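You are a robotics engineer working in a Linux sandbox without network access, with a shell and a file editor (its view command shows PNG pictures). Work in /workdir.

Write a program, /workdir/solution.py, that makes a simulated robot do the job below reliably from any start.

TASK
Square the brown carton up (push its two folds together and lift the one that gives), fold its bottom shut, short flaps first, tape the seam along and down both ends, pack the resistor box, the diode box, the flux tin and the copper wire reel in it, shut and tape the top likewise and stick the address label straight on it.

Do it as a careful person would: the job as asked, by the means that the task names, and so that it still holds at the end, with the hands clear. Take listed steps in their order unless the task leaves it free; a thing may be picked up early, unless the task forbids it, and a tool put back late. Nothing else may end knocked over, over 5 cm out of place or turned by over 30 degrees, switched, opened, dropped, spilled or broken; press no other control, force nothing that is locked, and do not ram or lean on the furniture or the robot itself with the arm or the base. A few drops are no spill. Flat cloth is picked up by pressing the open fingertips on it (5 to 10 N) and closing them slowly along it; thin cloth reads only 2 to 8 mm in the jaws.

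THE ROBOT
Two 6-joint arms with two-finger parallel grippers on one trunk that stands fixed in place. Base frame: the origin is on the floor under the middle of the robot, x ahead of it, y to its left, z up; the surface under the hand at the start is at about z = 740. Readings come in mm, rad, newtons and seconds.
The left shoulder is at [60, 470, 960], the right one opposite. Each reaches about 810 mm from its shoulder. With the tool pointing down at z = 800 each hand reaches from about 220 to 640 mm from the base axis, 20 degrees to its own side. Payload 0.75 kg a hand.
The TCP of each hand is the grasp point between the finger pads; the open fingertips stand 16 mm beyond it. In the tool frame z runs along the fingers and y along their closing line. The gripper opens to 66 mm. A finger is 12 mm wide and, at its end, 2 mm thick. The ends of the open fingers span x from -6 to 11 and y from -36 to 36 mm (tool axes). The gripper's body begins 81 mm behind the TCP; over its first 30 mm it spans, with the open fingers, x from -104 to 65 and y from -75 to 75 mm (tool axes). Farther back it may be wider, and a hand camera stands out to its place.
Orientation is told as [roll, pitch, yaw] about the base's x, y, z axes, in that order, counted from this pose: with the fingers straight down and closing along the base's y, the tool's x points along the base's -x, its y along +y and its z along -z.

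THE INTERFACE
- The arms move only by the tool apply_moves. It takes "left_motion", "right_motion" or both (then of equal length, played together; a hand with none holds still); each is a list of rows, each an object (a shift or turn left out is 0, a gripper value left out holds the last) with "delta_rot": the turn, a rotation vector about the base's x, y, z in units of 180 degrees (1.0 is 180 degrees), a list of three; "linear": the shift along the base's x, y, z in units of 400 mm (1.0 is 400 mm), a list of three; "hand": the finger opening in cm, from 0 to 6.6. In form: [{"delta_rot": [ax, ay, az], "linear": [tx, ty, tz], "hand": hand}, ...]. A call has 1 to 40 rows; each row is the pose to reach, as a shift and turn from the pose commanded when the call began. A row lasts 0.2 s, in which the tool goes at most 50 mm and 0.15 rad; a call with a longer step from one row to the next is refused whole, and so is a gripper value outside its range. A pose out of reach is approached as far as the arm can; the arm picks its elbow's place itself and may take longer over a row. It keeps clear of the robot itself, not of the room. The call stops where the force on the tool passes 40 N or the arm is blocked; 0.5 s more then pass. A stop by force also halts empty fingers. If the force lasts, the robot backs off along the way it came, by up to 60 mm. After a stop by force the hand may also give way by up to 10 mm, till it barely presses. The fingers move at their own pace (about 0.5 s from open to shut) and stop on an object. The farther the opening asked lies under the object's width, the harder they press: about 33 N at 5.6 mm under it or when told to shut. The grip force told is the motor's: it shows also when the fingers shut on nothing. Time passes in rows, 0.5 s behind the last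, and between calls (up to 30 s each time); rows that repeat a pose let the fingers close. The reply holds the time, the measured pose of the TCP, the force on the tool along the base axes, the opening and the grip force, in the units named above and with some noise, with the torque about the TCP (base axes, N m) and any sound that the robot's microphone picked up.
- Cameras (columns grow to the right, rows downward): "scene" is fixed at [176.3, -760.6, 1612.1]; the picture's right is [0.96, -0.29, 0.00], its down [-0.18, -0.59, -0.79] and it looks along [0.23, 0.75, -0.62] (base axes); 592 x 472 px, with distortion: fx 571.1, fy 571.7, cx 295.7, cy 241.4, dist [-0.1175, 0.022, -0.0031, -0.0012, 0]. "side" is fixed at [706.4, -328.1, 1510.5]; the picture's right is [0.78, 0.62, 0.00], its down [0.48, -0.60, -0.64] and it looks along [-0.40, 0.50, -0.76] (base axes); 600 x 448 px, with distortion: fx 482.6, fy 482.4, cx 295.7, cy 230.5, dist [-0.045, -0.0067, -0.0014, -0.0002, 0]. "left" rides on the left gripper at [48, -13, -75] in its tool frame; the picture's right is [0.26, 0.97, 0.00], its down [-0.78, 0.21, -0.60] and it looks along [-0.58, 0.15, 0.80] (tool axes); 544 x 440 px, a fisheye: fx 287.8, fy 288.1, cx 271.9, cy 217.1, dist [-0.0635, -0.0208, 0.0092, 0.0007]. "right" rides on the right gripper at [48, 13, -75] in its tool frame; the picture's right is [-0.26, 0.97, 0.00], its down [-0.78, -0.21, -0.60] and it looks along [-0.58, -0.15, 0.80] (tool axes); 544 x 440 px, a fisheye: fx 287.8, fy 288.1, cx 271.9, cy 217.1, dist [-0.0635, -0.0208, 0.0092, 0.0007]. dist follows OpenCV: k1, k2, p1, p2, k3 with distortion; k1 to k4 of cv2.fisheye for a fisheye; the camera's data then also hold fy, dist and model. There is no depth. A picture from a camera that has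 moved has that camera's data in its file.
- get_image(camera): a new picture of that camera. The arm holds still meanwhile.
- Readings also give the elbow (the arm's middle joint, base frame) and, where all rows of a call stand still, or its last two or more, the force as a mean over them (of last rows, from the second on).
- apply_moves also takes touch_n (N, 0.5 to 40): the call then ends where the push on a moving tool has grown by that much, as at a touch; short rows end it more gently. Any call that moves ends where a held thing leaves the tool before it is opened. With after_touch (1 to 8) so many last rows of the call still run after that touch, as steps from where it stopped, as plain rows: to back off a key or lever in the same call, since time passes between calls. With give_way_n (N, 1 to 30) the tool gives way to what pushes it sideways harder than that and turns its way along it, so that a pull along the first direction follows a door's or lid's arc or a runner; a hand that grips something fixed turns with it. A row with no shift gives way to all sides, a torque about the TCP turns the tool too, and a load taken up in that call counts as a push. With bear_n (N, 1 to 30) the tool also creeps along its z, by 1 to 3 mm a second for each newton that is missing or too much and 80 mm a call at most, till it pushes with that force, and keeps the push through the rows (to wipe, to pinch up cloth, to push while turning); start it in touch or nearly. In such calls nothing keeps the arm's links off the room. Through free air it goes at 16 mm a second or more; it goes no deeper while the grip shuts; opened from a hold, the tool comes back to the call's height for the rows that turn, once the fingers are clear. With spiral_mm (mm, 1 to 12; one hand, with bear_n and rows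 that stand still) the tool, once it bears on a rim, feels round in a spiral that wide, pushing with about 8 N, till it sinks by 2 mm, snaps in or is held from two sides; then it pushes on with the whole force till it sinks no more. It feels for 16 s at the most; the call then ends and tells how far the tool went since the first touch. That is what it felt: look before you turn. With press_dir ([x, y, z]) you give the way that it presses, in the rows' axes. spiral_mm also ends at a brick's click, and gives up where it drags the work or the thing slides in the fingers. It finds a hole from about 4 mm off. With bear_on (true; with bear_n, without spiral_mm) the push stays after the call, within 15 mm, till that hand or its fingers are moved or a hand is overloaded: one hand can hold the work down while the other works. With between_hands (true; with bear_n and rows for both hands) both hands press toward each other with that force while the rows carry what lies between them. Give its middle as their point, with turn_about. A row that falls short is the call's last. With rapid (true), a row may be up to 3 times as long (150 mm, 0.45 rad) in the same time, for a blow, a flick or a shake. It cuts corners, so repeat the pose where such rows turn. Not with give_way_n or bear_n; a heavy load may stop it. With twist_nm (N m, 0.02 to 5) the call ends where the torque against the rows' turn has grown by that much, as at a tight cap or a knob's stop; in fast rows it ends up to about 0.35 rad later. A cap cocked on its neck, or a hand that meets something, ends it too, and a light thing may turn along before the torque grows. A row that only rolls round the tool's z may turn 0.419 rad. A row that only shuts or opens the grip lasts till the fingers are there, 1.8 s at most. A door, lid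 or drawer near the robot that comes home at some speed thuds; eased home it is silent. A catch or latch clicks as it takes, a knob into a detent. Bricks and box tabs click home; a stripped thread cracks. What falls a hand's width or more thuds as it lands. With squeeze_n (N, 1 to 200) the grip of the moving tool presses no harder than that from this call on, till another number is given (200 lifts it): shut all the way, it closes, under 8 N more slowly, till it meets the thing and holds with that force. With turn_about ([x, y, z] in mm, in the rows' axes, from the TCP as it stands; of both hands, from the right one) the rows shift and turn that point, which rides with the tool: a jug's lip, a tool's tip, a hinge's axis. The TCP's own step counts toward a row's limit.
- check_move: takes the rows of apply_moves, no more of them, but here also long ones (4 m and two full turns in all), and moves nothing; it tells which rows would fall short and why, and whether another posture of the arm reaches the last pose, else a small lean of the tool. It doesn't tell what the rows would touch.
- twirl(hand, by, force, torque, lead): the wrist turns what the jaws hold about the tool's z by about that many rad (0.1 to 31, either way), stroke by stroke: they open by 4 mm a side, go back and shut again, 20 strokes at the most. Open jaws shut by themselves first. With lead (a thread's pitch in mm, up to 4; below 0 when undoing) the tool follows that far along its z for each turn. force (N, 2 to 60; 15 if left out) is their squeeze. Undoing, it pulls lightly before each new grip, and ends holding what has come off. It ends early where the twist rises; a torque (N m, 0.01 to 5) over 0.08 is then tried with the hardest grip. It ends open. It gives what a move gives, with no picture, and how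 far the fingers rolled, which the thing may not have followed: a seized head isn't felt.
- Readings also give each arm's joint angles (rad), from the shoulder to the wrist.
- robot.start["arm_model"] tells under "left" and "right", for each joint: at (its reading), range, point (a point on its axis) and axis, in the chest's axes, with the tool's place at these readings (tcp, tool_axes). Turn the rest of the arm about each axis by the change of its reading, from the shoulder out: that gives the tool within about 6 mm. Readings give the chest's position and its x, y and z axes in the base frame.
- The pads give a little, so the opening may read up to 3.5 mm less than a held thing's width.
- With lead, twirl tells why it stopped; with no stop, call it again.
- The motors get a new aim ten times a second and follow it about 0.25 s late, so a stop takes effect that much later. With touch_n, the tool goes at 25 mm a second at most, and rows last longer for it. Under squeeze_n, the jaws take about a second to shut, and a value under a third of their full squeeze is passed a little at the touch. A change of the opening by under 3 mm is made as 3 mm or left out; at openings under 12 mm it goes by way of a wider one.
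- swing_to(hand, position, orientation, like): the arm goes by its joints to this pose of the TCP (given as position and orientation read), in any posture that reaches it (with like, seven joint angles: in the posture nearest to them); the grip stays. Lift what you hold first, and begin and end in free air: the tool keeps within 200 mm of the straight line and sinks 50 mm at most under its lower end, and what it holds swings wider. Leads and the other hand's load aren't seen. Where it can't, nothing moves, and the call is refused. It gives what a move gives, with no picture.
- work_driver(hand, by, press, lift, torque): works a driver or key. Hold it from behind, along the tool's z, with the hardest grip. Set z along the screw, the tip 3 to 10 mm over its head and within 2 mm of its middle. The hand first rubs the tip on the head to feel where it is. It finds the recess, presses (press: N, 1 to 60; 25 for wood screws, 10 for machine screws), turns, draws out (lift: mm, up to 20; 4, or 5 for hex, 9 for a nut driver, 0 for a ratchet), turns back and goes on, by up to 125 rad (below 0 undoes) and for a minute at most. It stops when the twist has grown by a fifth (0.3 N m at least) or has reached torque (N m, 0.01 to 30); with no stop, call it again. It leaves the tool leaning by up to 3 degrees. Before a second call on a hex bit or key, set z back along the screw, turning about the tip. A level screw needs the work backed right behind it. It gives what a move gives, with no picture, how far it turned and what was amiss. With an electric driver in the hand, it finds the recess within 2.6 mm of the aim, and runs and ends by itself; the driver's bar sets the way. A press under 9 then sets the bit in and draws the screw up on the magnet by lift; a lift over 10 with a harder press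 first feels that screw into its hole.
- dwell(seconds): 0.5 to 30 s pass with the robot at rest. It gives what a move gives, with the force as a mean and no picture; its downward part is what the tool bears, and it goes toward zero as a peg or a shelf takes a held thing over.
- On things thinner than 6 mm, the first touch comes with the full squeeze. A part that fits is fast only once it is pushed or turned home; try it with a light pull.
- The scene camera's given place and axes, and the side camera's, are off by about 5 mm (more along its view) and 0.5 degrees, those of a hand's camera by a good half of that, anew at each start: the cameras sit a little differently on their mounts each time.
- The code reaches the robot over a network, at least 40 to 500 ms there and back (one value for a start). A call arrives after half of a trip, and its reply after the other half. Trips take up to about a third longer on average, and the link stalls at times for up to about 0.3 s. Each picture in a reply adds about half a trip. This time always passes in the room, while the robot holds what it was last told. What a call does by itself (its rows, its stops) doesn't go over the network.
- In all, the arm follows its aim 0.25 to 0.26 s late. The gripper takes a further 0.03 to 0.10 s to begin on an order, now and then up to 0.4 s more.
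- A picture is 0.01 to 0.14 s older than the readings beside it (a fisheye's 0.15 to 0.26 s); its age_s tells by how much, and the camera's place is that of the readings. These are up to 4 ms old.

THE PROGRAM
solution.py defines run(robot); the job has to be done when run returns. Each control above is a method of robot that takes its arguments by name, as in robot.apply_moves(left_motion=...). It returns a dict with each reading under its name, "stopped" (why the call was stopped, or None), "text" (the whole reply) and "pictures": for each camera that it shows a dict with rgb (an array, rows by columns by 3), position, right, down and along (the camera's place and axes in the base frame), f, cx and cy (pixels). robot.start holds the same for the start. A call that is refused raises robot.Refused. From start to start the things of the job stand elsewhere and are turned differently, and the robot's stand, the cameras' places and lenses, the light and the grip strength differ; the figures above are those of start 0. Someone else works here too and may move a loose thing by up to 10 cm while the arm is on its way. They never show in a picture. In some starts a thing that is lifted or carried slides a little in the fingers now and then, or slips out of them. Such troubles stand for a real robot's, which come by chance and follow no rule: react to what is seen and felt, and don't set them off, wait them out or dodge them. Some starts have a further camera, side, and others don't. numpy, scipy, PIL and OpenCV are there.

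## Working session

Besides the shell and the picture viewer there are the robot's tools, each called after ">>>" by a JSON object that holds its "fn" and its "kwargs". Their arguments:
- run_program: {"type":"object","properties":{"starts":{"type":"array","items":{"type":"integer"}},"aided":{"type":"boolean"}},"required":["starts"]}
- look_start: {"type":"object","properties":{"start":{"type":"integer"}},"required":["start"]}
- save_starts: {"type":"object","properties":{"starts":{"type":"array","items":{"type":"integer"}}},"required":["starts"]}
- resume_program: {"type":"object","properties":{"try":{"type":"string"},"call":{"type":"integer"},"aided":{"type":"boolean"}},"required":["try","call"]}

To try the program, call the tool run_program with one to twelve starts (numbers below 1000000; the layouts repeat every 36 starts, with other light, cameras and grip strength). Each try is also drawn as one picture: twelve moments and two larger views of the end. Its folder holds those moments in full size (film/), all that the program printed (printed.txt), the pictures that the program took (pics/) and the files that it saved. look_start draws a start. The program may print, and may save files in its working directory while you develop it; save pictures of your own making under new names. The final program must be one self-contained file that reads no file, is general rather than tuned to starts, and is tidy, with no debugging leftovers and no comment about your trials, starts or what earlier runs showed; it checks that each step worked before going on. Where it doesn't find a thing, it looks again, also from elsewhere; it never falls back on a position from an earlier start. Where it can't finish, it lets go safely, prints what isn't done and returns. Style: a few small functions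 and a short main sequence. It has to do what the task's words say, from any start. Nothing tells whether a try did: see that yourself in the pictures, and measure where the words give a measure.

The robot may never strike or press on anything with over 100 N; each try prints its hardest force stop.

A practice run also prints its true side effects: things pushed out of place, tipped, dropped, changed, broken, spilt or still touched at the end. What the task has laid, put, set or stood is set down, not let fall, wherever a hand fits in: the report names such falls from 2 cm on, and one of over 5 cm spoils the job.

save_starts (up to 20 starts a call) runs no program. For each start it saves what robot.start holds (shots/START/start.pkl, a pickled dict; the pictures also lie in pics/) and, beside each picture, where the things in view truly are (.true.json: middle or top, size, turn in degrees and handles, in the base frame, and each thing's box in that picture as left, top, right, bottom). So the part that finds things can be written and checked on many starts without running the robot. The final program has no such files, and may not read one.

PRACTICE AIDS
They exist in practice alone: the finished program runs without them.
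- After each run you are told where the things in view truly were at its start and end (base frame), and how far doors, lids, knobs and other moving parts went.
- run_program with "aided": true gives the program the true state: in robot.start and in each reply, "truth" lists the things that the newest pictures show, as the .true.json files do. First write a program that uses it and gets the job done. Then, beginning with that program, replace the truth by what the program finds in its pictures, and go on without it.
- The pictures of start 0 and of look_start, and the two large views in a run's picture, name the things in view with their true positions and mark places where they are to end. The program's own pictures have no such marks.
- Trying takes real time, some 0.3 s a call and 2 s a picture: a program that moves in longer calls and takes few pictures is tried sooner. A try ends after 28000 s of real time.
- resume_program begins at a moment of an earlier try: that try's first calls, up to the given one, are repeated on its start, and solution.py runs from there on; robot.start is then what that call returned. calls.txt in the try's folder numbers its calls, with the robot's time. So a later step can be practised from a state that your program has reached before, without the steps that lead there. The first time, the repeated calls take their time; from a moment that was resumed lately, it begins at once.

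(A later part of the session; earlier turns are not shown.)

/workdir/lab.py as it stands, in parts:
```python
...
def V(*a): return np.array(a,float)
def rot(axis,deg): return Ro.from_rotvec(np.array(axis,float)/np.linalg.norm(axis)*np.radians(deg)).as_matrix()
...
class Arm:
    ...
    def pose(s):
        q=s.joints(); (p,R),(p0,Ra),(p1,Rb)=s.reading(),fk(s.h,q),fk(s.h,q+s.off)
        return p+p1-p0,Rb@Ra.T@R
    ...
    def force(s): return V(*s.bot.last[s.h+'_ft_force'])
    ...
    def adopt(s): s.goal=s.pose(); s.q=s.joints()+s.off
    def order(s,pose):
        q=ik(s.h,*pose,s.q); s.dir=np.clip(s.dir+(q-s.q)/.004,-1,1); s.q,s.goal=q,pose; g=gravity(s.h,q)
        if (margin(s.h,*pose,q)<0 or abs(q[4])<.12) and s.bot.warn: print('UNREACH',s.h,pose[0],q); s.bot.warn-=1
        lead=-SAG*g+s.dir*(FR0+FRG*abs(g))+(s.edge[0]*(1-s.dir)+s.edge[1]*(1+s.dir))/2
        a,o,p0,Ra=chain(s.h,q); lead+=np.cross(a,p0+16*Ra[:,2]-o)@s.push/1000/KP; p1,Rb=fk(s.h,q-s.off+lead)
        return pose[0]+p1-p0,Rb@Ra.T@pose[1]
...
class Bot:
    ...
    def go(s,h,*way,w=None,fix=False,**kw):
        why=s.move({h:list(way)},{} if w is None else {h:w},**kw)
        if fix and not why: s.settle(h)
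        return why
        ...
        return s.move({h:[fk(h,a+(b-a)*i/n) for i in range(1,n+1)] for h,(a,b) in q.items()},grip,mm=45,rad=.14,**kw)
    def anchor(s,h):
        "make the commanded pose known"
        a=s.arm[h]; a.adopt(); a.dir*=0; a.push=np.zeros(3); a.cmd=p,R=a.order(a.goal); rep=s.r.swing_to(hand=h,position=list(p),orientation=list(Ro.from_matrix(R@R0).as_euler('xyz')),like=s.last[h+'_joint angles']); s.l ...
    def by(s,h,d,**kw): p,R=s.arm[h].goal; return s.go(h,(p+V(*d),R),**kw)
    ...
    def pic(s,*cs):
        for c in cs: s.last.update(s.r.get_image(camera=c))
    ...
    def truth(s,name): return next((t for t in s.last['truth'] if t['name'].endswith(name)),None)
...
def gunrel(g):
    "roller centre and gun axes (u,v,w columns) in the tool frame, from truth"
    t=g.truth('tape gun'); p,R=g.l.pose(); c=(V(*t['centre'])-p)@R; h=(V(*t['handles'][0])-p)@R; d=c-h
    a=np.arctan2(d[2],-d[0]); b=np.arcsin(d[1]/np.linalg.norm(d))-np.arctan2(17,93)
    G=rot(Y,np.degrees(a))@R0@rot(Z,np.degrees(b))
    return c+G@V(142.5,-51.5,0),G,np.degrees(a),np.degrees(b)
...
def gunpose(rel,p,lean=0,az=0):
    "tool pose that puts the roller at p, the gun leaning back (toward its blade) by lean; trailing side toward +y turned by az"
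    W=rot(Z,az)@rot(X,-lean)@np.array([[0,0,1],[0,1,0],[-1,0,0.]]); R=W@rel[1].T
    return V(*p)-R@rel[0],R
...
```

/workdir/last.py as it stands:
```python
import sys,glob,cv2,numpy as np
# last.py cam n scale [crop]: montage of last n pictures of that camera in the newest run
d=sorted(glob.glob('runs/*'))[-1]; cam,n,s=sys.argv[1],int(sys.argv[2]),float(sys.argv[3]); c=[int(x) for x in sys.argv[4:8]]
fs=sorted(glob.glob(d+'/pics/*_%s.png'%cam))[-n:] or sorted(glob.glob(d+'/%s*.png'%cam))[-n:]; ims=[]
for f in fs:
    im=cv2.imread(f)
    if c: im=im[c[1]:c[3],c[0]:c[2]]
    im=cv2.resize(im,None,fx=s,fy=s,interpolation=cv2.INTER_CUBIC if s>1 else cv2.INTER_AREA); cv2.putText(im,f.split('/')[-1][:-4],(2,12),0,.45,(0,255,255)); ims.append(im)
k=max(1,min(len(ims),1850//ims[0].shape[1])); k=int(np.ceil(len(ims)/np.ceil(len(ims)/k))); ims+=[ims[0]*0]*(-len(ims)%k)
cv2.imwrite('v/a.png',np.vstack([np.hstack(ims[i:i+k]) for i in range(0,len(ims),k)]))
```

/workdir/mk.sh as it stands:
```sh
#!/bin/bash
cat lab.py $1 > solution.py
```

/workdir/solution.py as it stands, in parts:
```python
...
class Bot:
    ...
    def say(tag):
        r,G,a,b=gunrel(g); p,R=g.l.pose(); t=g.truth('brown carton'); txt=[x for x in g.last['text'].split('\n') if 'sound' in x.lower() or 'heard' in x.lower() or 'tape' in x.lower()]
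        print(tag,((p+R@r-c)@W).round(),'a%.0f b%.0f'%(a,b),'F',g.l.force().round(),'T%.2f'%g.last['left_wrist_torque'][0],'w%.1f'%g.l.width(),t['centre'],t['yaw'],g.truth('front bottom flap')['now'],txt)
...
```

>>> {"fn": "resume_program", "kwargs": {"try": "047_start13", "call": 151, "aided": true}}

```text
start 13: the program ran to its end; ended at 270 s after 26 calls; force stops 0; side effects: pc carton back bottom is still touched; pc carton front bottom is still touched; pc gun is still touched; picture: runs/048_start13/film.png
truly, at the start (base frame, mm): resistor box middle [296.0, 14.0, 755.0], turned 74.0 degrees; brown carton inside top [395.0, 345.0, 818.0], turned -90.0 degrees; diode box middle [450.0, 29.0, 754.0], turned 63.0 degrees; flux tin middle [406.0, -80.0, 753.0], turned -90.0 degrees; copper wire reel middle [320.0, -96.0, 756.0], turned -90.0 degrees; address label middle [545.0, -25.0, 815.0], turned -90.0 degrees; brown carton left bottom flap middle [355.0, 380.0, 748.0], turned to 0.0 degrees (shut 90.0, open 0.0); brown carton front bottom flap middle [351.0, 345.0, 742.0], turned to 0.0 degrees (shut 90.0, open 0.0); brown carton left wall middle [440.0, 380.0, 748.0], turned to 2.0 degrees (shut 90.0, open 0.0); brown carton back bottom flap middle [351.0, 195.0, 751.0], turned to 0.0 degrees (shut 90.0, open 0.0); brown carton right bottom flap middle [355.0, 160.0, 744.0], turned to -0.0 degrees (shut 90.0, open 0.0); red tape gun middle [443.0, 550.0, 769.0], turned 0.0 degrees; brown carton left top flap middle [525.0, 380.0, 748.0], turned to 0.0 degrees (shut 90.0, open 0.0); black banana plug middle [329.0, -191.0, 746.0], turned 90.0 degrees; brown carton front top flap middle [529.0, 345.0, 742.0], turned to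 0.0 degrees (shut 90.0, open 0.0); brown carton back wall middle [440.0, 195.0, 751.0], turned to 178.0 degrees (shut 90.0, open 0.0)
truly, at the end (base frame, mm): brown carton middle [277.0, 199.0, 866.0], turned -80.0 degrees; resistor box middle [296.0, 14.0, 755.0], turned 74.0 degrees; brown carton inside top [352.0, 212.0, 911.0], turned -80.0 degrees; diode box middle [450.0, 29.0, 754.0], turned 63.0 degrees; flux tin middle [406.0, -80.0, 753.0], turned -90.0 degrees; copper wire reel middle [320.0, -96.0, 756.0], turned -90.0 degrees; address label middle [545.0, -25.0, 815.0], turned -90.0 degrees; brown carton right bottom flap middle [367.0, 137.0, 908.0], turned to 97.6 degrees (shut 90.0, open 0.0); brown carton back bottom flap middle [391.0, 214.0, 919.0], turned to 87.4 degrees (shut 90.0, open 0.0); brown carton front bottom flap middle [314.0, 205.0, 917.0], turned to 89.4 degrees (shut 90.0, open 0.0); brown carton right wall middle [372.0, 99.0, 866.0], turned to 87.8 degrees (shut 90.0, open 0.0); brown carton back wall middle [429.0, 220.0, 866.0], turned to 92.2 degrees (shut 90.0, open 0.0); brown carton left bottom flap middle [338.0, 282.0, 907.0], turned to 98.6 degrees (shut 90.0, open 0.0); red tape gun middle [305.0, 480.0, 1090.0], turned -85.0 degrees; brown carton left wall middle [333.0, 320.0, 866.0], turned to 87.8 degrees (shut 90.0, open 0.0); brown carton right top flap middle [372.0, 99.0, 781.0], turned to -0.0 degrees (shut 90.0, open 0.0)
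truly, parts that move: brown carton left bottom flap turns from 90 (shut) to 0 (open) degrees: 0 at the start, 0 to 98.7 on the way, 98.6 at the end; brown carton front bottom flap turns from 90 (shut) to 0 (open) degrees: 0 at the start, 0 to 89.4 on the way, 89.4 at the end; brown carton left wall turns from 90 (shut) to 0 (open) degrees: 2 at the start, 2 to 87.8 on the way, 87.8 at the end; brown carton back bottom flap turns from 90 (shut) to 0 (open) degrees: 0 at the start, 0 to 87.4 on the way, 87.4 at the end; brown carton right bottom flap turns from 90 (shut) to 0 (open) degrees: -0 at the start, -0 to 97.6 on the way, 97.6 at the end; brown carton left top flap turns from 90 (shut) to 0 (open) degrees: 0 at the start, 0 to 0 on the way, 0 at the end; brown carton front top flap turns from 90 (shut) to 0 (open) degrees: 0 at the start, 0 to 0 on the way, 0 at the end; brown carton back wall turns from 90 (shut) to 0 (open) degrees: 178 at the start, 92.2 to 178 on the way, 92.2 at the end
pre [  0. 124.  -7.] a89 b3 F [-3.  0. -9.] T0.60 w22.0 [277.0, 199.0, 866.0] -80.0 89.4 []
122 [ -2. 114.  13.] a89 b2 F [-4. -1. -8.] T0.14 w22.0 [277.0, 199.0, 866.0] -80.0 89.4 []
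118 [  2. 110.  20.] a89 b3 F [-3.  0. -8.] T0.08 w22.0 [277.0, 199.0, 866.0] -80.0 89.4 []
106 [ -1. 100.  21.] a90 b2 F [ -4.   1. -10.] T-0.05 w22.0 [277.0, 199.0, 866.0] -80.0 89.4 []
100 [ 0. 98. 14.] a90 b2 F [ -5.   1. -10.] T-0.08 w22.0 [277.0, 199.0, 866.0] -80.0 89.4 []
80 [ 1. 73. 14.] a89 b1 F [-5.  3. -9.] T-0.15 w21.8 [277.0, 199.0, 866.0] -80.0 89.4 []
50 [ 1. 43. 14.] a89 b1 F [ -4.   3. -10.] T-0.13 w21.8 [277.0, 199.0, 866.0] -80.0 89.4 []
25 [ 3. 18. 15.] a89 b1 F [ -4.   4. -10.] T-0.13 w21.8 [277.0, 199.0, 866.0] -80.0 89.4 []
25 [ 2. 18. 36.] a89 b1 F [ -6.   3. -11.] T-0.08 w21.8 [277.0, 199.0, 866.0] -80.0 89.4 []
UNREACH left [ 348.02  271.75 1228.39] [0.58 0.16 0.76 0.06 2.2  0.78]
UNREACH left [ 348.02  271.75 1234.1 ] [0.58 0.18 0.71 0.06 2.23 0.79]
UNREACH left [ 348.02  271.75 1239.81] [0.58 0.21 0.64 0.06 2.27 0.79]
STOP left hand out of reach, approached as far as the arm can: row 5 (row 5: joint 5 at its end (1 is at the shoulder); short by 7.0 mm and 0.0 rad)
25 [ 1. 16. 57.] a89 b1 F [ 4. -3.  2.] T0.08 w21.8 [277.0, 199.0, 866.0] -80.0 89.4 []
UNREACH left [ 344.39  295.59 1236.21] [0.52 0.11 0.81 0.07 2.2  0.73]
UNREACH left [ 343.45  300.6  1238.57] [0.5  0.1  0.8  0.07 2.21 0.72]
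UNREACH left [ 342.51  305.6  1240.93] [0.49 0.09 0.8  0.07 2.22 0.71]
UNREACH left [ 341.58  310.6  1243.29] [0.48 0.09 0.8  0.07 2.23 0.7 ]
UNREACH left [ 340.64  315.6  1245.65] [0.47 0.09 0.79 0.07 2.24 0.69]
UNREACH left [ 339.7   320.6  1248.01] [0.46 0.08 0.79 0.07 2.25 0.68]
UNREACH left [ 338.76  325.6  1250.37] [0.44 0.08 0.78 0.07 2.26 0.66]
STOP left hand out of reach, approached as far as the arm can: row 3 (row 3: joint 5 at its end (1 is at the shoulder); short by 6.0 mm and 0.0 rad)
100 [-1. 28. 57.] a90 b1 F [ 3. -2. -1.] T-0.04 w21.8 [277.0, 199.0, 866.0] -80.0 89.4 []
200 [ -2. 195.  40.] a89 b1 F [ 5.  1. -0.] T0.09 w21.8 [277.0, 199.0, 866.0] -80.0 89.4 []
```

```bash
cd /workdir; python3 last.py side 10 1.5 220 20 430 260; cp $(ls runs/048*/pics/*_left.png | tail -1) v/b.png
```

```text
(no output)
```

View /workdir/v/a.png

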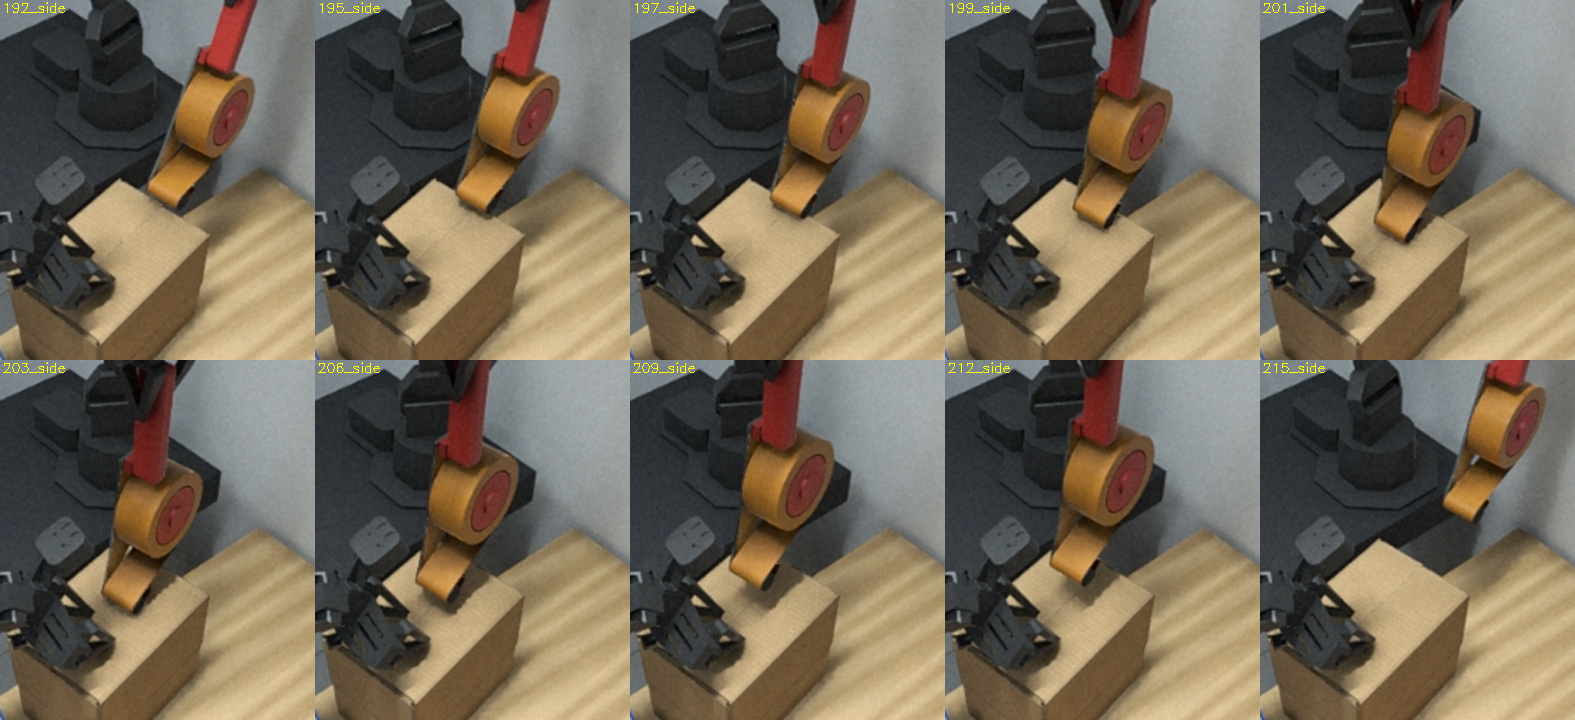

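View /workdir/v/b.png

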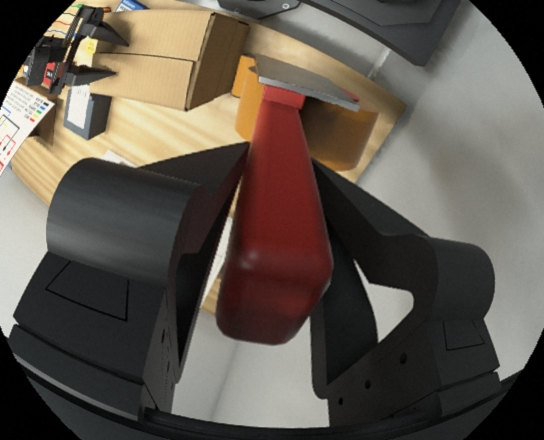

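```bash
cd /workdir; python3 - <<'E'
import cv2,glob,numpy as np
a=cv2.imread('v/b.png')[0:130,120:300]; b=cv2.imread('runs/047_start13/pics/198_left.png')[0:150,200:340]; c=cv2.imread('runs/047_start13/pics/190_side.png')[130:220,280:380]
f=lambda i:cv2.resize(i,None,fx=520/len(i),fy=520/len(i),interpolation=cv2.INTER_CUBIC)[:519]
cv2.imwrite('v/a.png',np.hstack([f(a),f(b),f(c)]))
E
```

```text
(no output)
```

View /workdir/v/a.png

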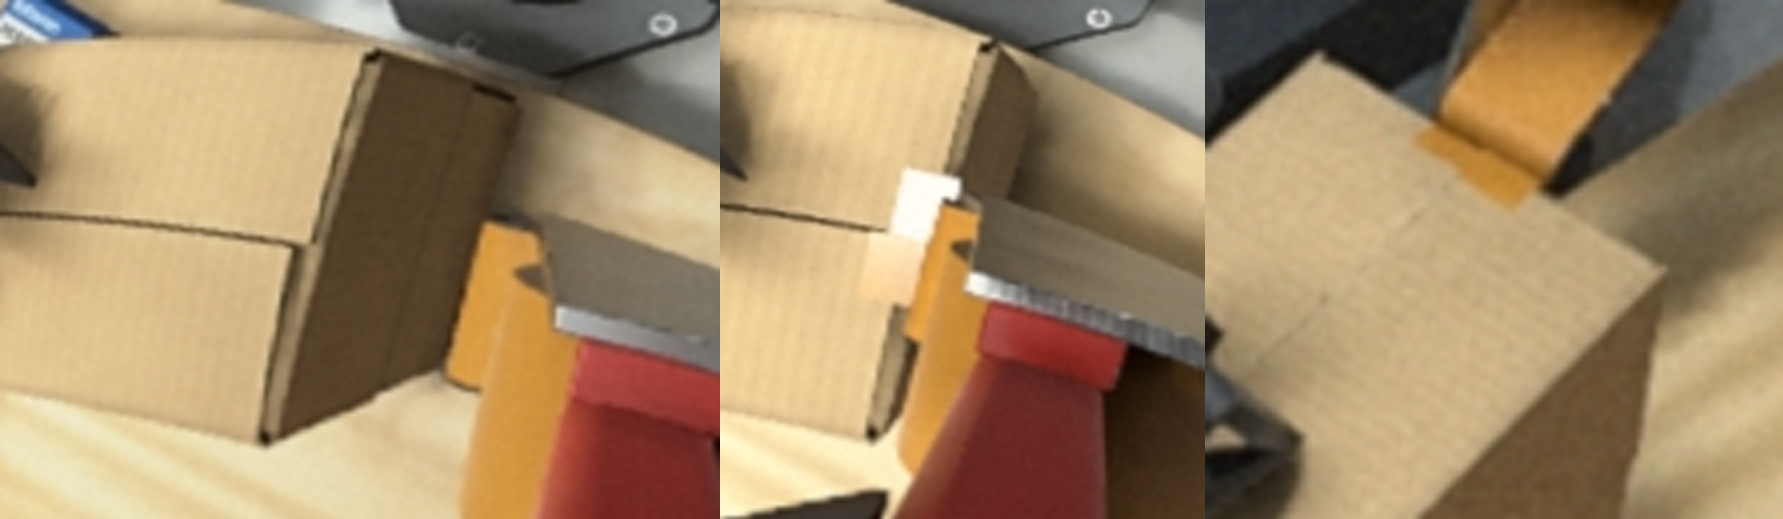

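```bash
cd /workdir; cat >> lab.py <<'E'
def hold13(robot,load=4.5):
    "resume with the right hand left pressing as it is"
    g=Bot(robot); g.l.off=np.radians([1.91,0.95,-0.3,-4.03,-1.8,2.12]); g.rt.off=np.radians([0.34,0.65,0.3,-2.65,0.33,-4.77]); g.anchor(L,V(0,0,load)); g.rt.adopt(); g.rt.cmd=g.rt.order(g.rt.goal); return g
def gunsay(g,tag,c,W):
    g.pic('side'); r,G,a,b=gunrel(g); p,R=g.l.pose(); t=g.truth('brown carton'); txt=[x for x in g.last['text'].split('\n') if 'sound' in x.lower() or 'heard' in x.lower()]
    print(tag,((p+R@r-c)@W).round(),'a%.0f b%.0f'%(a,b),'F',g.l.force().round(),'T%.2f'%g.last['left_wrist_torque'][0],t['centre'][:2],t['yaw'],[g.truth(n)['now'] for n in ('front bottom flap','back bottom flap') if g.truth(n)],*txt)
E
sed -i 's/def anchor(s,h):/def anchor(s,h,push=np.zeros(3)):/; s/a.dir\*=0; a.push=np.zeros(3); a.cmd/a.dir*=0; a.push=push; a.cmd/' lab.py
cat > e22.py <<'E'
def run(robot):
    g=hold13(robot); g.pic('side'); rel=gunrel(g); c=V(353,210,921); W=rot(Z,10); say=lambda t:gunsay(g,t,c,W)
    P=lambda y,z,lean:gunpose(rel,c+W@V(0,y,z),lean,10)
    g.by(Rt,(0,0,-10))
    g.go(L,P(150,30,10),P(90,30,0),fix=True); say('pre'); rel=gunrel(g)
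    for y,F in ((95,2),(60,4),(25,8)):
        g.go(L,P(y,25,0),fix=True); g.go(L,P(y,11,0),mm=3); g.l.push=V(0,0,4.5-F); g.go(L,P(y,11,0),hold=4); say((y,F)); g.l.push=V(0,0,4.5); g.go(L,P(y,30,0),mm=5,hold=1); g.pic(L)
    g.go(L,P(100,35,10),P(150,25,20),P(140,-40,35),mm=10,fix=True); say('wall')
    for y in (115,105,95): g.go(L,P(y,-36,35),mm=3,hold=4); say(y)
    g.go(L,P(150,-36,30),P(200,40,10),mm=6,hold=1); say('away'); g.pic(L)
E
./mk.sh e22.py
```

```text
(no output)
```

>>> {"fn": "resume_program", "kwargs": {"try": "046_start13", "call": 134, "aided": true}}

```text
start 13: the program ran to its end; ended at 271 s after 39 calls; force stops 0; side effects: pc carton back bottom is still touched; pc carton front bottom is still touched; pc gun is still touched; picture: runs/049_start13/film.png
truly, at the start (base frame, mm): resistor box middle [296.0, 14.0, 755.0], turned 74.0 degrees; brown carton inside top [395.0, 345.0, 818.0], turned -90.0 degrees; diode box middle [450.0, 29.0, 754.0], turned 63.0 degrees; flux tin middle [406.0, -80.0, 753.0], turned -90.0 degrees; copper wire reel middle [320.0, -96.0, 756.0], turned -90.0 degrees; address label middle [545.0, -25.0, 815.0], turned -90.0 degrees; brown carton left bottom flap middle [355.0, 380.0, 748.0], turned to 0.0 degrees (shut 90.0, open 0.0); brown carton front bottom flap middle [351.0, 345.0, 742.0], turned to 0.0 degrees (shut 90.0, open 0.0); brown carton left wall middle [440.0, 380.0, 748.0], turned to 2.0 degrees (shut 90.0, open 0.0); brown carton back bottom flap middle [351.0, 195.0, 751.0], turned to 0.0 degrees (shut 90.0, open 0.0); brown carton right bottom flap middle [355.0, 160.0, 744.0], turned to -0.0 degrees (shut 90.0, open 0.0); red tape gun middle [443.0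, 550.0, 769.0], turned 0.0 degrees; brown carton left top flap middle [525.0, 380.0, 748.0], turned to 0.0 degrees (shut 90.0, open 0.0); black banana plug middle [329.0, -191.0, 746.0], turned 90.0 degrees; brown carton front top flap middle [529.0, 345.0, 742.0], turned to 0.0 degrees (shut 90.0, open 0.0); brown carton back wall middle [440.0, 195.0, 751.0], turned to 178.0 degrees (shut 90.0, open 0.0)
truly, at the end (base frame, mm): brown carton middle [277.0, 199.0, 866.0], turned -80.0 degrees; resistor box middle [296.0, 14.0, 755.0], turned 74.0 degrees; brown carton inside top [352.0, 212.0, 911.0], turned -80.0 degrees; diode box middle [450.0, 29.0, 754.0], turned 63.0 degrees; flux tin middle [406.0, -80.0, 753.0], turned -90.0 degrees; copper wire reel middle [320.0, -96.0, 756.0], turned -90.0 degrees; address label middle [545.0, -25.0, 815.0], turned -90.0 degrees; brown carton back bottom flap middle [391.0, 214.0, 917.0], turned to 90.5 degrees (shut 90.0, open 0.0); brown carton right bottom flap middle [367.0, 137.0, 908.0], turned to 97.6 degrees (shut 90.0, open 0.0); brown carton front bottom flap middle [314.0, 205.0, 917.0], turned to 90.6 degrees (shut 90.0, open 0.0); brown carton back wall middle [429.0, 220.0, 866.0], turned to 92.1 degrees (shut 90.0, open 0.0); brown carton right wall middle [372.0, 99.0, 866.0], turned to 87.9 degrees (shut 90.0, open 0.0); brown carton left bottom flap middle [338.0, 282.0, 907.0], turned to 98.7 degrees (shut 90.0, open 0.0); red tape gun middle [302.0, 484.0, 1090.0], turned -80.0 degrees; brown carton left wall middle [333.0, 320.0, 866.0], turned to 87.9 degrees (shut 90.0, open 0.0); brown carton back top flap middle [428.0, 220.0, 778.0], turned to 1.8 degrees (shut 90.0, open 0.0)
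truly, parts that move: brown carton left bottom flap turns from 90 (shut) to 0 (open) degrees: 0 at the start, 0 to 98.7 on the way, 98.7 at the end; brown carton front bottom flap turns from 90 (shut) to 0 (open) degrees: 0 at the start, 0 to 90.6 on the way, 90.6 at the end; brown carton left wall turns from 90 (shut) to 0 (open) degrees: 2 at the start, 2 to 87.9 on the way, 87.9 at the end; brown carton back bottom flap turns from 90 (shut) to 0 (open) degrees: 0 at the start, 0 to 90.5 on the way, 90.5 at the end; brown carton right bottom flap turns from 90 (shut) to 0 (open) degrees: -0 at the start, -0 to 97.6 on the way, 97.6 at the end; brown carton left top flap turns from 90 (shut) to 0 (open) degrees: 0 at the start, 0 to 0 on the way, 0 at the end; brown carton front top flap turns from 90 (shut) to 0 (open) degrees: 0 at the start, 0 to 0 on the way, 0 at the end; brown carton back wall turns from 90 (shut) to 0 (open) degrees: 178 at the start, 92.1 to 178 on the way, 92.1 at the end
pre [ 1. 92. 32.] a89 b-1 F [ -6.   1. -10.] T-0.19 [277.0, 199.0] -80.0 [90.6, 90.2]
(95, 2) [ 2. 96.  9.] a89 b-1 F [ 4. -2.  0.] T-0.05 [277.0, 199.0] -80.0 [90.6, 90.2]
(60, 4) [ 0. 62.  9.] a90 b-0 F [ 5. -3.  1.] T-0.05 [277.0, 199.0] -80.0 [90.6, 90.2]
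(25, 8) [-1. 27.  8.] a89 b-0 F [ 5. -4.  4.] T-0.02 [277.0, 199.0] -80.0 [90.6, 90.5]
wall [ -1. 137. -42.] a89 b0 F [ 0.  0. -2.] T0.21 [277.0, 199.0] -80.0 [90.6, 90.5]
115 [ -0. 126. -49.] a89 b3 F [ 3.  5. -3.] T0.56 [277.0, 199.0] -80.0 [90.6, 90.5]
105 [ -1. 125. -56.] a89 b6 F [ 4.  5. -2.] T0.65 [277.0, 199.0] -80.0 [90.6, 90.5]
95 [  2. 125. -62.] a89 b7 F [ 3.  8. -2.] T1.12 [277.0, 199.0] -80.0 [90.6, 90.5]
away [ -4. 213.  33.] a90 b3 F [ -4.  -1. -10.] T-0.06 [277.0, 199.0] -80.0 [90.6, 90.5]
```

```bash
cd /workdir; python3 last.py left 4 1.6 100 0 360 200; cp v/a.png v/b.png;  python3 last.py side 8 1.1 220 60 430 240; python3 -c "
import cv2,numpy as np
a,b=cv2.imread('v/a.png'),cv2.imread('v/b.png'); w=max(a.shape[1],b.shape[1]); p=lambda i:np.pad(i,((0,0),(0,w-i.shape[1]),(0,0))); cv2.imwrite('v/a.png',np.vstack([p(a),p(b)]))"
```

```text
(no output)
```

View /workdir/v/a.png

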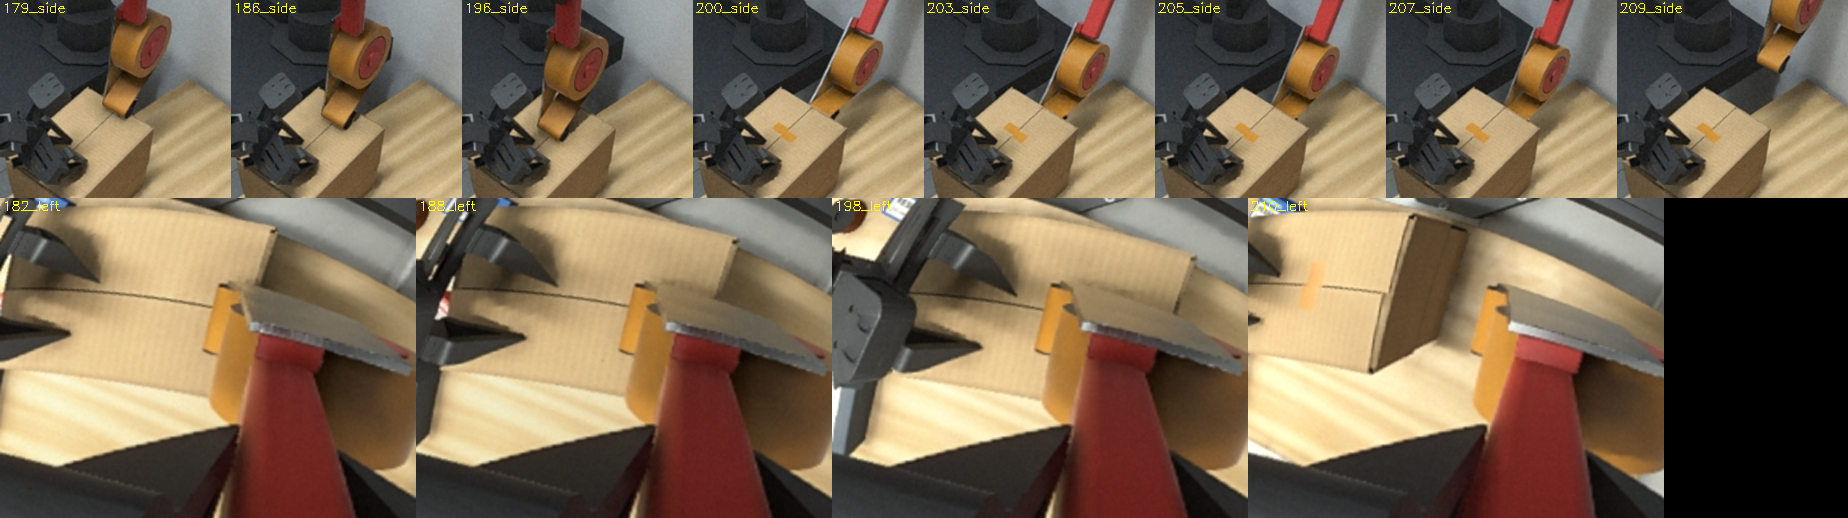

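```bash
cd /workdir; cat > both.sh <<'E'
#!/bin/bash
# both.sh nleft nside : montage of left-cam and side crops
python3 last.py left $1 1.5 ${3:-100 0 360 200}; cp v/a.png v/b.png;  python3 last.py side $2 1.1 ${4:-220 60 430 240}; python3 -c "
import cv2,numpy as np
a,b=cv2.imread('v/a.png'),cv2.imread('v/b.png'); w=max(a.shape[1],b.shape[1]); p=lambda i:np.pad(i,((0,0),(0,w-i.shape[1]),(0,0))); cv2.imwrite('v/a.png',np.vstack([p(a),p(b)]))"
E
chmod +x both.sh; cat > e22.py <<'E'
def run(robot):
    g=hold13(robot); g.pic('side'); rel=gunrel(g); c=V(353,210,921); W=rot(Z,10); say=lambda t:gunsay(g,t,c,W)
    P=lambda y,z,lean:gunpose(rel,c+W@V(0,y,z),lean,10)
    g.by(Rt,(0,0,-14))
    g.go(L,P(150,30,10),P(25,25,0),fix=True); say('pre'); rel=gunrel(g)
    g.go(L,P(25,11,0),mm=3); g.l.push=V(0,0,-4.5); g.go(L,P(25,11,0),hold=4)
    for y,l in ((60,10),(105,30)): g.go(L,P(y,11,l),mm=4,hold=1); say(y)
    for a in (30,60,90):
        n=V(0,np.sin(np.radians(a)),np.cos(np.radians(a))); g.l.push=V(0,0,4.5)-W@n*7; g.go(L,P(*(V(0,114,0)+n*np.interp(a,(0,90),(11,0)))[1:],37),mm=3,hold=2); say(a)
    for z in (-15,-30,-50): g.go(L,P(112,z,37),mm=3,hold=2); say(z)
    g.l.push=V(0,0,4.5); g.go(L,P(150,-45,30),P(200,40,10),mm=6,hold=1); say('away'); g.pic(L)
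E
./mk.sh e22.py
```

```text
(no output)
```

>>> {"fn": "resume_program", "kwargs": {"try": "046_start13", "call": 134, "aided": true}}

```text
start 13: the program ran to its end; ended at 263 s after 27 calls; force stops 0; side effects: pc carton back bottom is still touched; pc carton front bottom is still touched; pc gun is still touched; picture: runs/050_start13/film.png
truly, at the start (base frame, mm): resistor box middle [296.0, 14.0, 755.0], turned 74.0 degrees; brown carton inside top [395.0, 345.0, 818.0], turned -90.0 degrees; diode box middle [450.0, 29.0, 754.0], turned 63.0 degrees; flux tin middle [406.0, -80.0, 753.0], turned -90.0 degrees; copper wire reel middle [320.0, -96.0, 756.0], turned -90.0 degrees; address label middle [545.0, -25.0, 815.0], turned -90.0 degrees; brown carton left bottom flap middle [355.0, 380.0, 748.0], turned to 0.0 degrees (shut 90.0, open 0.0); brown carton front bottom flap middle [351.0, 345.0, 742.0], turned to 0.0 degrees (shut 90.0, open 0.0); brown carton left wall middle [440.0, 380.0, 748.0], turned to 2.0 degrees (shut 90.0, open 0.0); brown carton back bottom flap middle [351.0, 195.0, 751.0], turned to 0.0 degrees (shut 90.0, open 0.0); brown carton right bottom flap middle [355.0, 160.0, 744.0], turned to -0.0 degrees (shut 90.0, open 0.0); red tape gun middle [443.0, 550.0, 769.0], turned 0.0 degrees; brown carton left top flap middle [525.0, 380.0, 748.0], turned to 0.0 degrees (shut 90.0, open 0.0); black banana plug middle [329.0, -191.0, 746.0], turned 90.0 degrees; brown carton front top flap middle [529.0, 345.0, 742.0], turned to 0.0 degrees (shut 90.0, open 0.0); brown carton back wall middle [440.0, 195.0, 751.0], turned to 178.0 degrees (shut 90.0, open 0.0)
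truly, at the end (base frame, mm): brown carton middle [276.0, 198.0, 866.0], turned -80.0 degrees; resistor box middle [296.0, 14.0, 755.0], turned 74.0 degrees; brown carton inside top [352.0, 212.0, 911.0], turned -80.0 degrees; diode box middle [450.0, 29.0, 754.0], turned 63.0 degrees; flux tin middle [406.0, -80.0, 753.0], turned -90.0 degrees; copper wire reel middle [320.0, -96.0, 756.0], turned -90.0 degrees; address label middle [545.0, -25.0, 815.0], turned -90.0 degrees; brown carton back bottom flap middle [391.0, 214.0, 917.0], turned to 90.5 degrees (shut 90.0, open 0.0); brown carton right bottom flap middle [367.0, 137.0, 908.0], turned to 97.6 degrees (shut 90.0, open 0.0); brown carton front bottom flap middle [314.0, 205.0, 916.0], turned to 90.9 degrees (shut 90.0, open 0.0); brown carton back wall middle [429.0, 221.0, 866.0], turned to 92.0 degrees (shut 90.0, open 0.0); brown carton right wall middle [372.0, 99.0, 866.0], turned to 88.0 degrees (shut 90.0, open 0.0); brown carton left bottom flap middle [338.0, 284.0, 901.0], turned to 108.3 degrees (shut 90.0, open 0.0); red tape gun middle [300.0, 483.0, 1091.0], turned -81.0 degrees; brown carton left wall middle [333.0, 320.0, 866.0], turned to 88.0 degrees (shut 90.0, open 0.0); brown carton back top flap middle [427.0, 220.0, 778.0], turned to 1.7 degrees (shut 90.0, open 0.0)
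truly, parts that move: brown carton left bottom flap turns from 90 (shut) to 0 (open) degrees: 0 at the start, 0 to 108.3 on the way, 108.3 at the end; brown carton front bottom flap turns from 90 (shut) to 0 (open) degrees: 0 at the start, 0 to 90.9 on the way, 90.9 at the end; brown carton left wall turns from 90 (shut) to 0 (open) degrees: 2 at the start, 2 to 88 on the way, 88 at the end; brown carton back bottom flap turns from 90 (shut) to 0 (open) degrees: 0 at the start, 0 to 90.5 on the way, 90.5 at the end; brown carton right bottom flap turns from 90 (shut) to 0 (open) degrees: -0 at the start, -0 to 97.6 on the way, 97.6 at the end; brown carton left top flap turns from 90 (shut) to 0 (open) degrees: 0 at the start, 0 to 0 on the way, 0 at the end; brown carton front top flap turns from 90 (shut) to 0 (open) degrees: 0 at the start, 0 to 0 on the way, 0 at the end; brown carton back wall turns from 90 (shut) to 0 (open) degrees: 178 at the start, 92 to 178 on the way, 92 at the end
pre [ 2. 30. 26.] a89 b-0 F [-0. -1. -2.] T-0.08 [277.0, 199.0] -80.0 [90.6, 90.4]
60 [-0. 53.  8.] a88 b-1 F [ 4. -2.  4.] T-0.28 [277.0, 199.0] -80.0 [90.6, 90.5]
105 [-3. 97. 10.] a88 b-2 F [1. 0. 0.] T0.00 [277.0, 199.0] -80.0 [90.6, 90.5]
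30 [ -3. 107.   9.] a88 b-1 F [ 0.  0. -0.] T-0.04 [277.0, 199.0] -80.0 [90.6, 90.5]
60 [ -1. 100.   9.] a88 b-1 F [2. 2. 2.] T-0.40 [277.0, 199.0] -80.0 [90.6, 90.5]
90 [-1. 95.  9.] a88 b-1 F [4. 4. 0.] T-0.06 [277.0, 199.0] -80.0 [90.6, 90.5]
-15 [-2. 80. 10.] a89 b-4 F [3. 4. 4.] T-0.67 [277.0, 199.0] -80.0 [90.7, 90.5]
-30 [-2. 71.  9.] a89 b-7 F [0. 3. 8.] T-1.56 [277.0, 199.0] -80.0 [90.7, 90.5]
-50 [-0. 63. 10.] a89 b-11 F [-1. 10. 16.] T-1.62 [277.0, 199.0] -80.0 [90.9, 90.5]
away [ -5. 210.  34.] a89 b3 F [ -4.  -1. -10.] T-0.06 [276.0, 198.0] -80.0 [90.9, 90.5]
```

```bash
cd /workdir; ./both.sh 1 8
```

```text
(no output)
```

View /workdir/v/a.png

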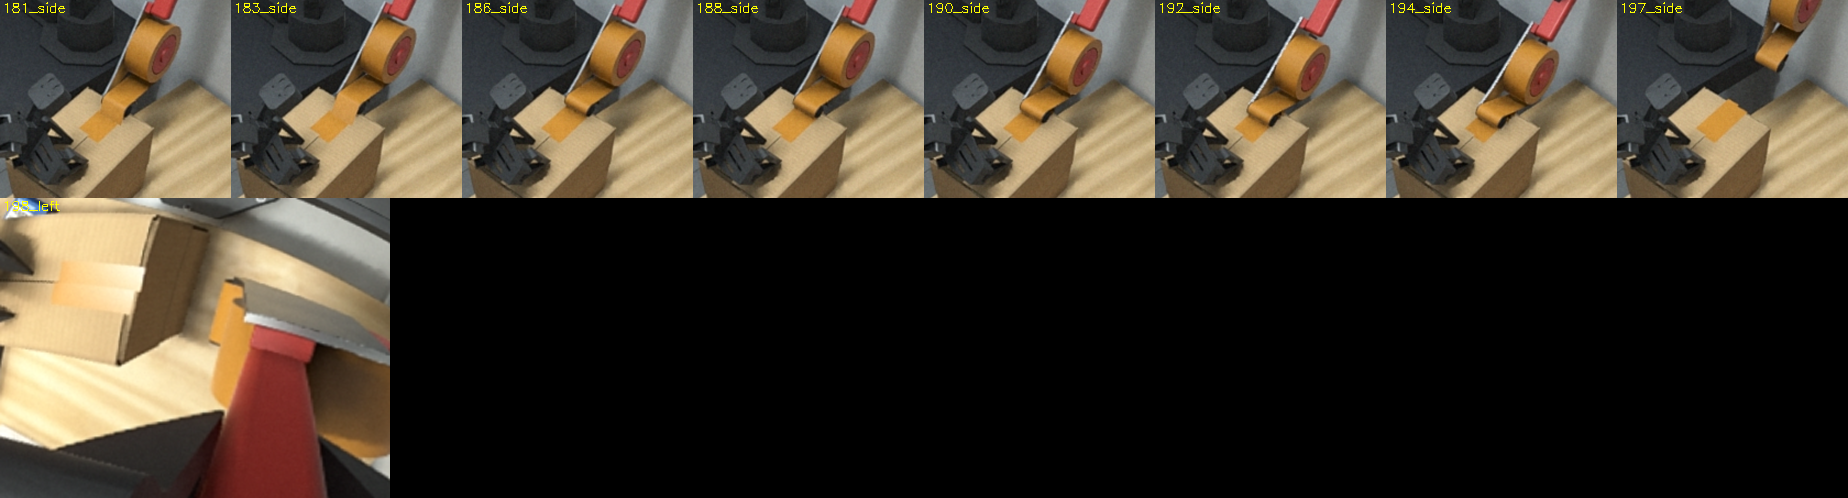

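```bash
cd /workdir; cat > e22.py <<'E'
def run(robot):
    g=hold13(robot); g.pic('side'); rel=gunrel(g); c=V(353,210,921); W=rot(Z,10); say=lambda t:gunsay(g,t,c,W)
    P=lambda y,z,lean:gunpose(rel,c+W@V(0,y,z),lean,10)
    g.by(Rt,(0,0,-14))
    g.go(L,P(150,30,10),P(25,25,0),fix=True); rel=gunrel(g)
    g.go(L,P(25,11,0),mm=3); g.l.push=V(0,0,-4.5); g.go(L,P(25,11,0),hold=4)
    g.go(L,P(60,11,10),P(115,11,30),mm=4,hold=1); say('edge')
    g.l.push=V(0,0,4.5)
    for y,z in ((128,5),(125,-3),(112,0),(100,0),(95,-5),(95,-15),(95,-30)): g.go(L,P(y,z,37),mm=3,hold=3); say((y,z))
    g.go(L,P(150,-40,30),P(200,40,10),mm=6,hold=1); say('away'); g.pic(L)
E
./mk.sh e22.py
```

```text
(no output)
```

>>> {"fn": "resume_program", "kwargs": {"try": "046_start13", "call": 134, "aided": true}}

```text
start 13: the program ran to its end; ended at 266 s after 27 calls; force stops 0; side effects: pc carton back bottom is still touched; pc carton front bottom is still touched; pc gun is still touched; picture: runs/051_start13/film.png
truly, at the start (base frame, mm): resistor box middle [296.0, 14.0, 755.0], turned 74.0 degrees; brown carton inside top [395.0, 345.0, 818.0], turned -90.0 degrees; diode box middle [450.0, 29.0, 754.0], turned 63.0 degrees; flux tin middle [406.0, -80.0, 753.0], turned -90.0 degrees; copper wire reel middle [320.0, -96.0, 756.0], turned -90.0 degrees; address label middle [545.0, -25.0, 815.0], turned -90.0 degrees; brown carton left bottom flap middle [355.0, 380.0, 748.0], turned to 0.0 degrees (shut 90.0, open 0.0); brown carton front bottom flap middle [351.0, 345.0, 742.0], turned to 0.0 degrees (shut 90.0, open 0.0); brown carton left wall middle [440.0, 380.0, 748.0], turned to 2.0 degrees (shut 90.0, open 0.0); brown carton back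 bottom flap middle [351.0, 195.0, 751.0], turned to 0.0 degrees (shut 90.0, open 0.0); brown carton right bottom flap middle [355.0, 160.0, 744.0], turned to -0.0 degrees (shut 90.0, open 0.0); red tape gun middle [443.0, 550.0, 769.0], turned 0.0 degrees; brown carton left top flap middle [525.0, 380.0, 748.0], turned to 0.0 degrees (shut 90.0, open 0.0); black banana plug middle [329.0, -191.0, 746.0], turned 90.0 degrees; brown carton front top flap middle [529.0, 345.0, 742.0], turned to 0.0 degrees (shut 90.0, open 0.0); brown carton back wall middle [440.0, 195.0, 751.0], turned to 178.0 degrees (shut 90.0, open 0.0)
truly, at the end (base frame, mm): brown carton middle [277.0, 198.0, 866.0], turned -80.0 degrees; resistor box middle [296.0, 14.0, 755.0], turned 74.0 degrees; brown carton inside top [352.0, 212.0, 911.0], turned -80.0 degrees; diode box middle [450.0, 29.0, 754.0], turned 63.0 degrees; flux tin middle [406.0, -80.0, 753.0], turned -90.0 degrees; copper wire reel middle [320.0, -96.0, 756.0], turned -90.0 degrees; address label middle [545.0, -25.0, 815.0], turned -90.0 degrees; brown carton back bottom flap middle [391.0, 214.0, 917.0], turned to 90.5 degrees (shut 90.0, open 0.0); brown carton right bottom flap middle [367.0, 137.0, 908.0], turned to 97.6 degrees (shut 90.0, open 0.0); brown carton front bottom flap middle [314.0, 205.0, 917.0], turned to 90.6 degrees (shut 90.0, open 0.0); brown carton back wall middle [429.0, 220.0, 866.0], turned to 92.1 degrees (shut 90.0, open 0.0); brown carton right wall middle [372.0, 99.0, 866.0], turned to 87.9 degrees (shut 90.0, open 0.0); brown carton left bottom flap middle [338.0, 282.0, 907.0], turned to 99.0 degrees (shut 90.0, open 0.0); red tape gun middle [302.0, 483.0, 1089.0], turned -79.0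 degrees; brown carton left wall middle [333.0, 320.0, 866.0], turned to 87.9 degrees (shut 90.0, open 0.0); brown carton back top flap middle [428.0, 220.0, 778.0], turned to 1.8 degrees (shut 90.0, open 0.0)
truly, parts that move: brown carton left bottom flap turns from 90 (shut) to 0 (open) degrees: 0 at the start, 0 to 99 on the way, 99 at the end; brown carton front bottom flap turns from 90 (shut) to 0 (open) degrees: 0 at the start, 0 to 90.6 on the way, 90.6 at the end; brown carton left wall turns from 90 (shut) to 0 (open) degrees: 2 at the start, 2 to 87.9 on the way, 87.9 at the end; brown carton back bottom flap turns from 90 (shut) to 0 (open) degrees: 0 at the start, 0 to 90.5 on the way, 90.5 at the end; brown carton right bottom flap turns from 90 (shut) to 0 (open) degrees: -0 at the start, -0 to 97.6 on the way, 97.6 at the end; brown carton left top flap turns from 90 (shut) to 0 (open) degrees: 0 at the start, 0 to 0 on the way, 0 at the end; brown carton front top flap turns from 90 (shut) to 0 (open) degrees: 0 at the start, 0 to 0 on the way, 0 at the end; brown carton back wall turns from 90 (shut) to 0 (open) degrees: 178 at the start, 92.1 to 178 on the way, 92.1 at the end
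edge [ -3. 109.   8.] a88 b-2 F [ 1.  0. -1.] T0.11 [277.0, 199.0] -80.0 [90.6, 90.5]
(128, 5) [ -1. 123.   4.] a88 b0 F [-0. -0. -3.] T0.35 [277.0, 199.0] -80.0 [90.6, 90.5]
(125, -3) [ -1. 124.  -7.] a89 b1 F [ 2.  4. -1.] T0.41 [277.0, 199.0] -80.0 [90.6, 90.5]
(112, 0) [  1. 125. -16.] a88 b5 F [ 4.  6. -2.] T0.63 [277.0, 199.0] -80.0 [90.6, 90.5]
(100, 0) [  3. 125. -24.] a88 b7 F [ 2.  8. -0.] T1.01 [277.0, 199.0] -80.0 [90.6, 90.5]
(95, -5) [  2. 124. -32.] a89 b7 F [ 2. 10. -1.] T1.39 [277.0, 199.0] -80.0 [90.6, 90.5]
(95, -15) [  1. 125. -42.] a89 b7 F [ 2.  9. -1.] T1.19 [277.0, 199.0] -80.0 [90.6, 90.5]
(95, -30) [  1. 124. -57.] a88 b7 F [-2.  6. -3.] T1.14 [277.0, 198.0] -80.0 [90.6, 90.5]
away [ -2. 211.  32.] a88 b4 F [-4. -1. -9.] T-0.09 [277.0, 198.0] -80.0 [90.6, 90.5]
```

```bash
cd /workdir; ./both.sh 1 8
```

```text
(no output)
```

View /workdir/v/a.png

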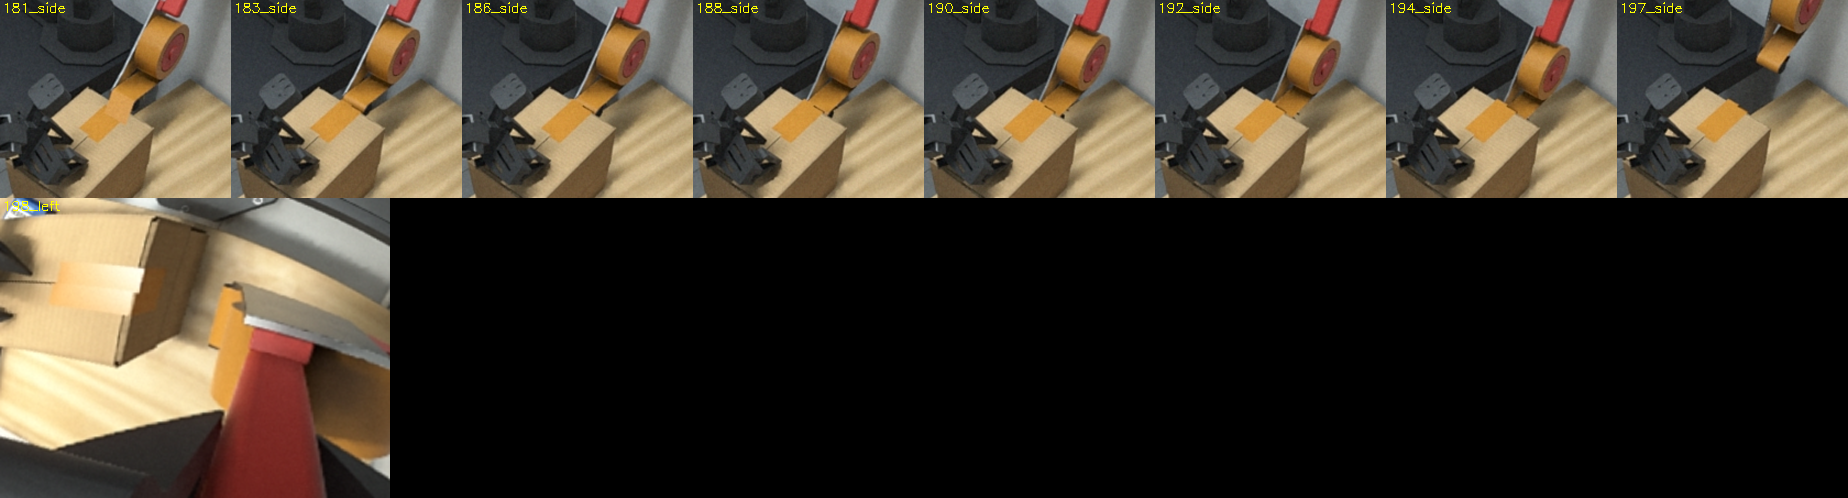

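```bash
cd /workdir; python3 - <<'E'
import cv2,glob,numpy as np
a=cv2.imread('runs/051_start13/pics/198_left.png')[0:130,120:300]; c=cv2.imread('runs/051_start13/pics/181_side.png')[110:220,270:380];d=cv2.imread('runs/051_start13/pics/186_side.png')[110:220,270:380]
f=lambda i:cv2.resize(i,None,fx=480/len(i),fy=480/len(i),interpolation=cv2.INTER_CUBIC)[:479]
cv2.imwrite('v/a.png',np.hstack([f(a),f(c),f(d)]))
E
```

```text
(no output)
```

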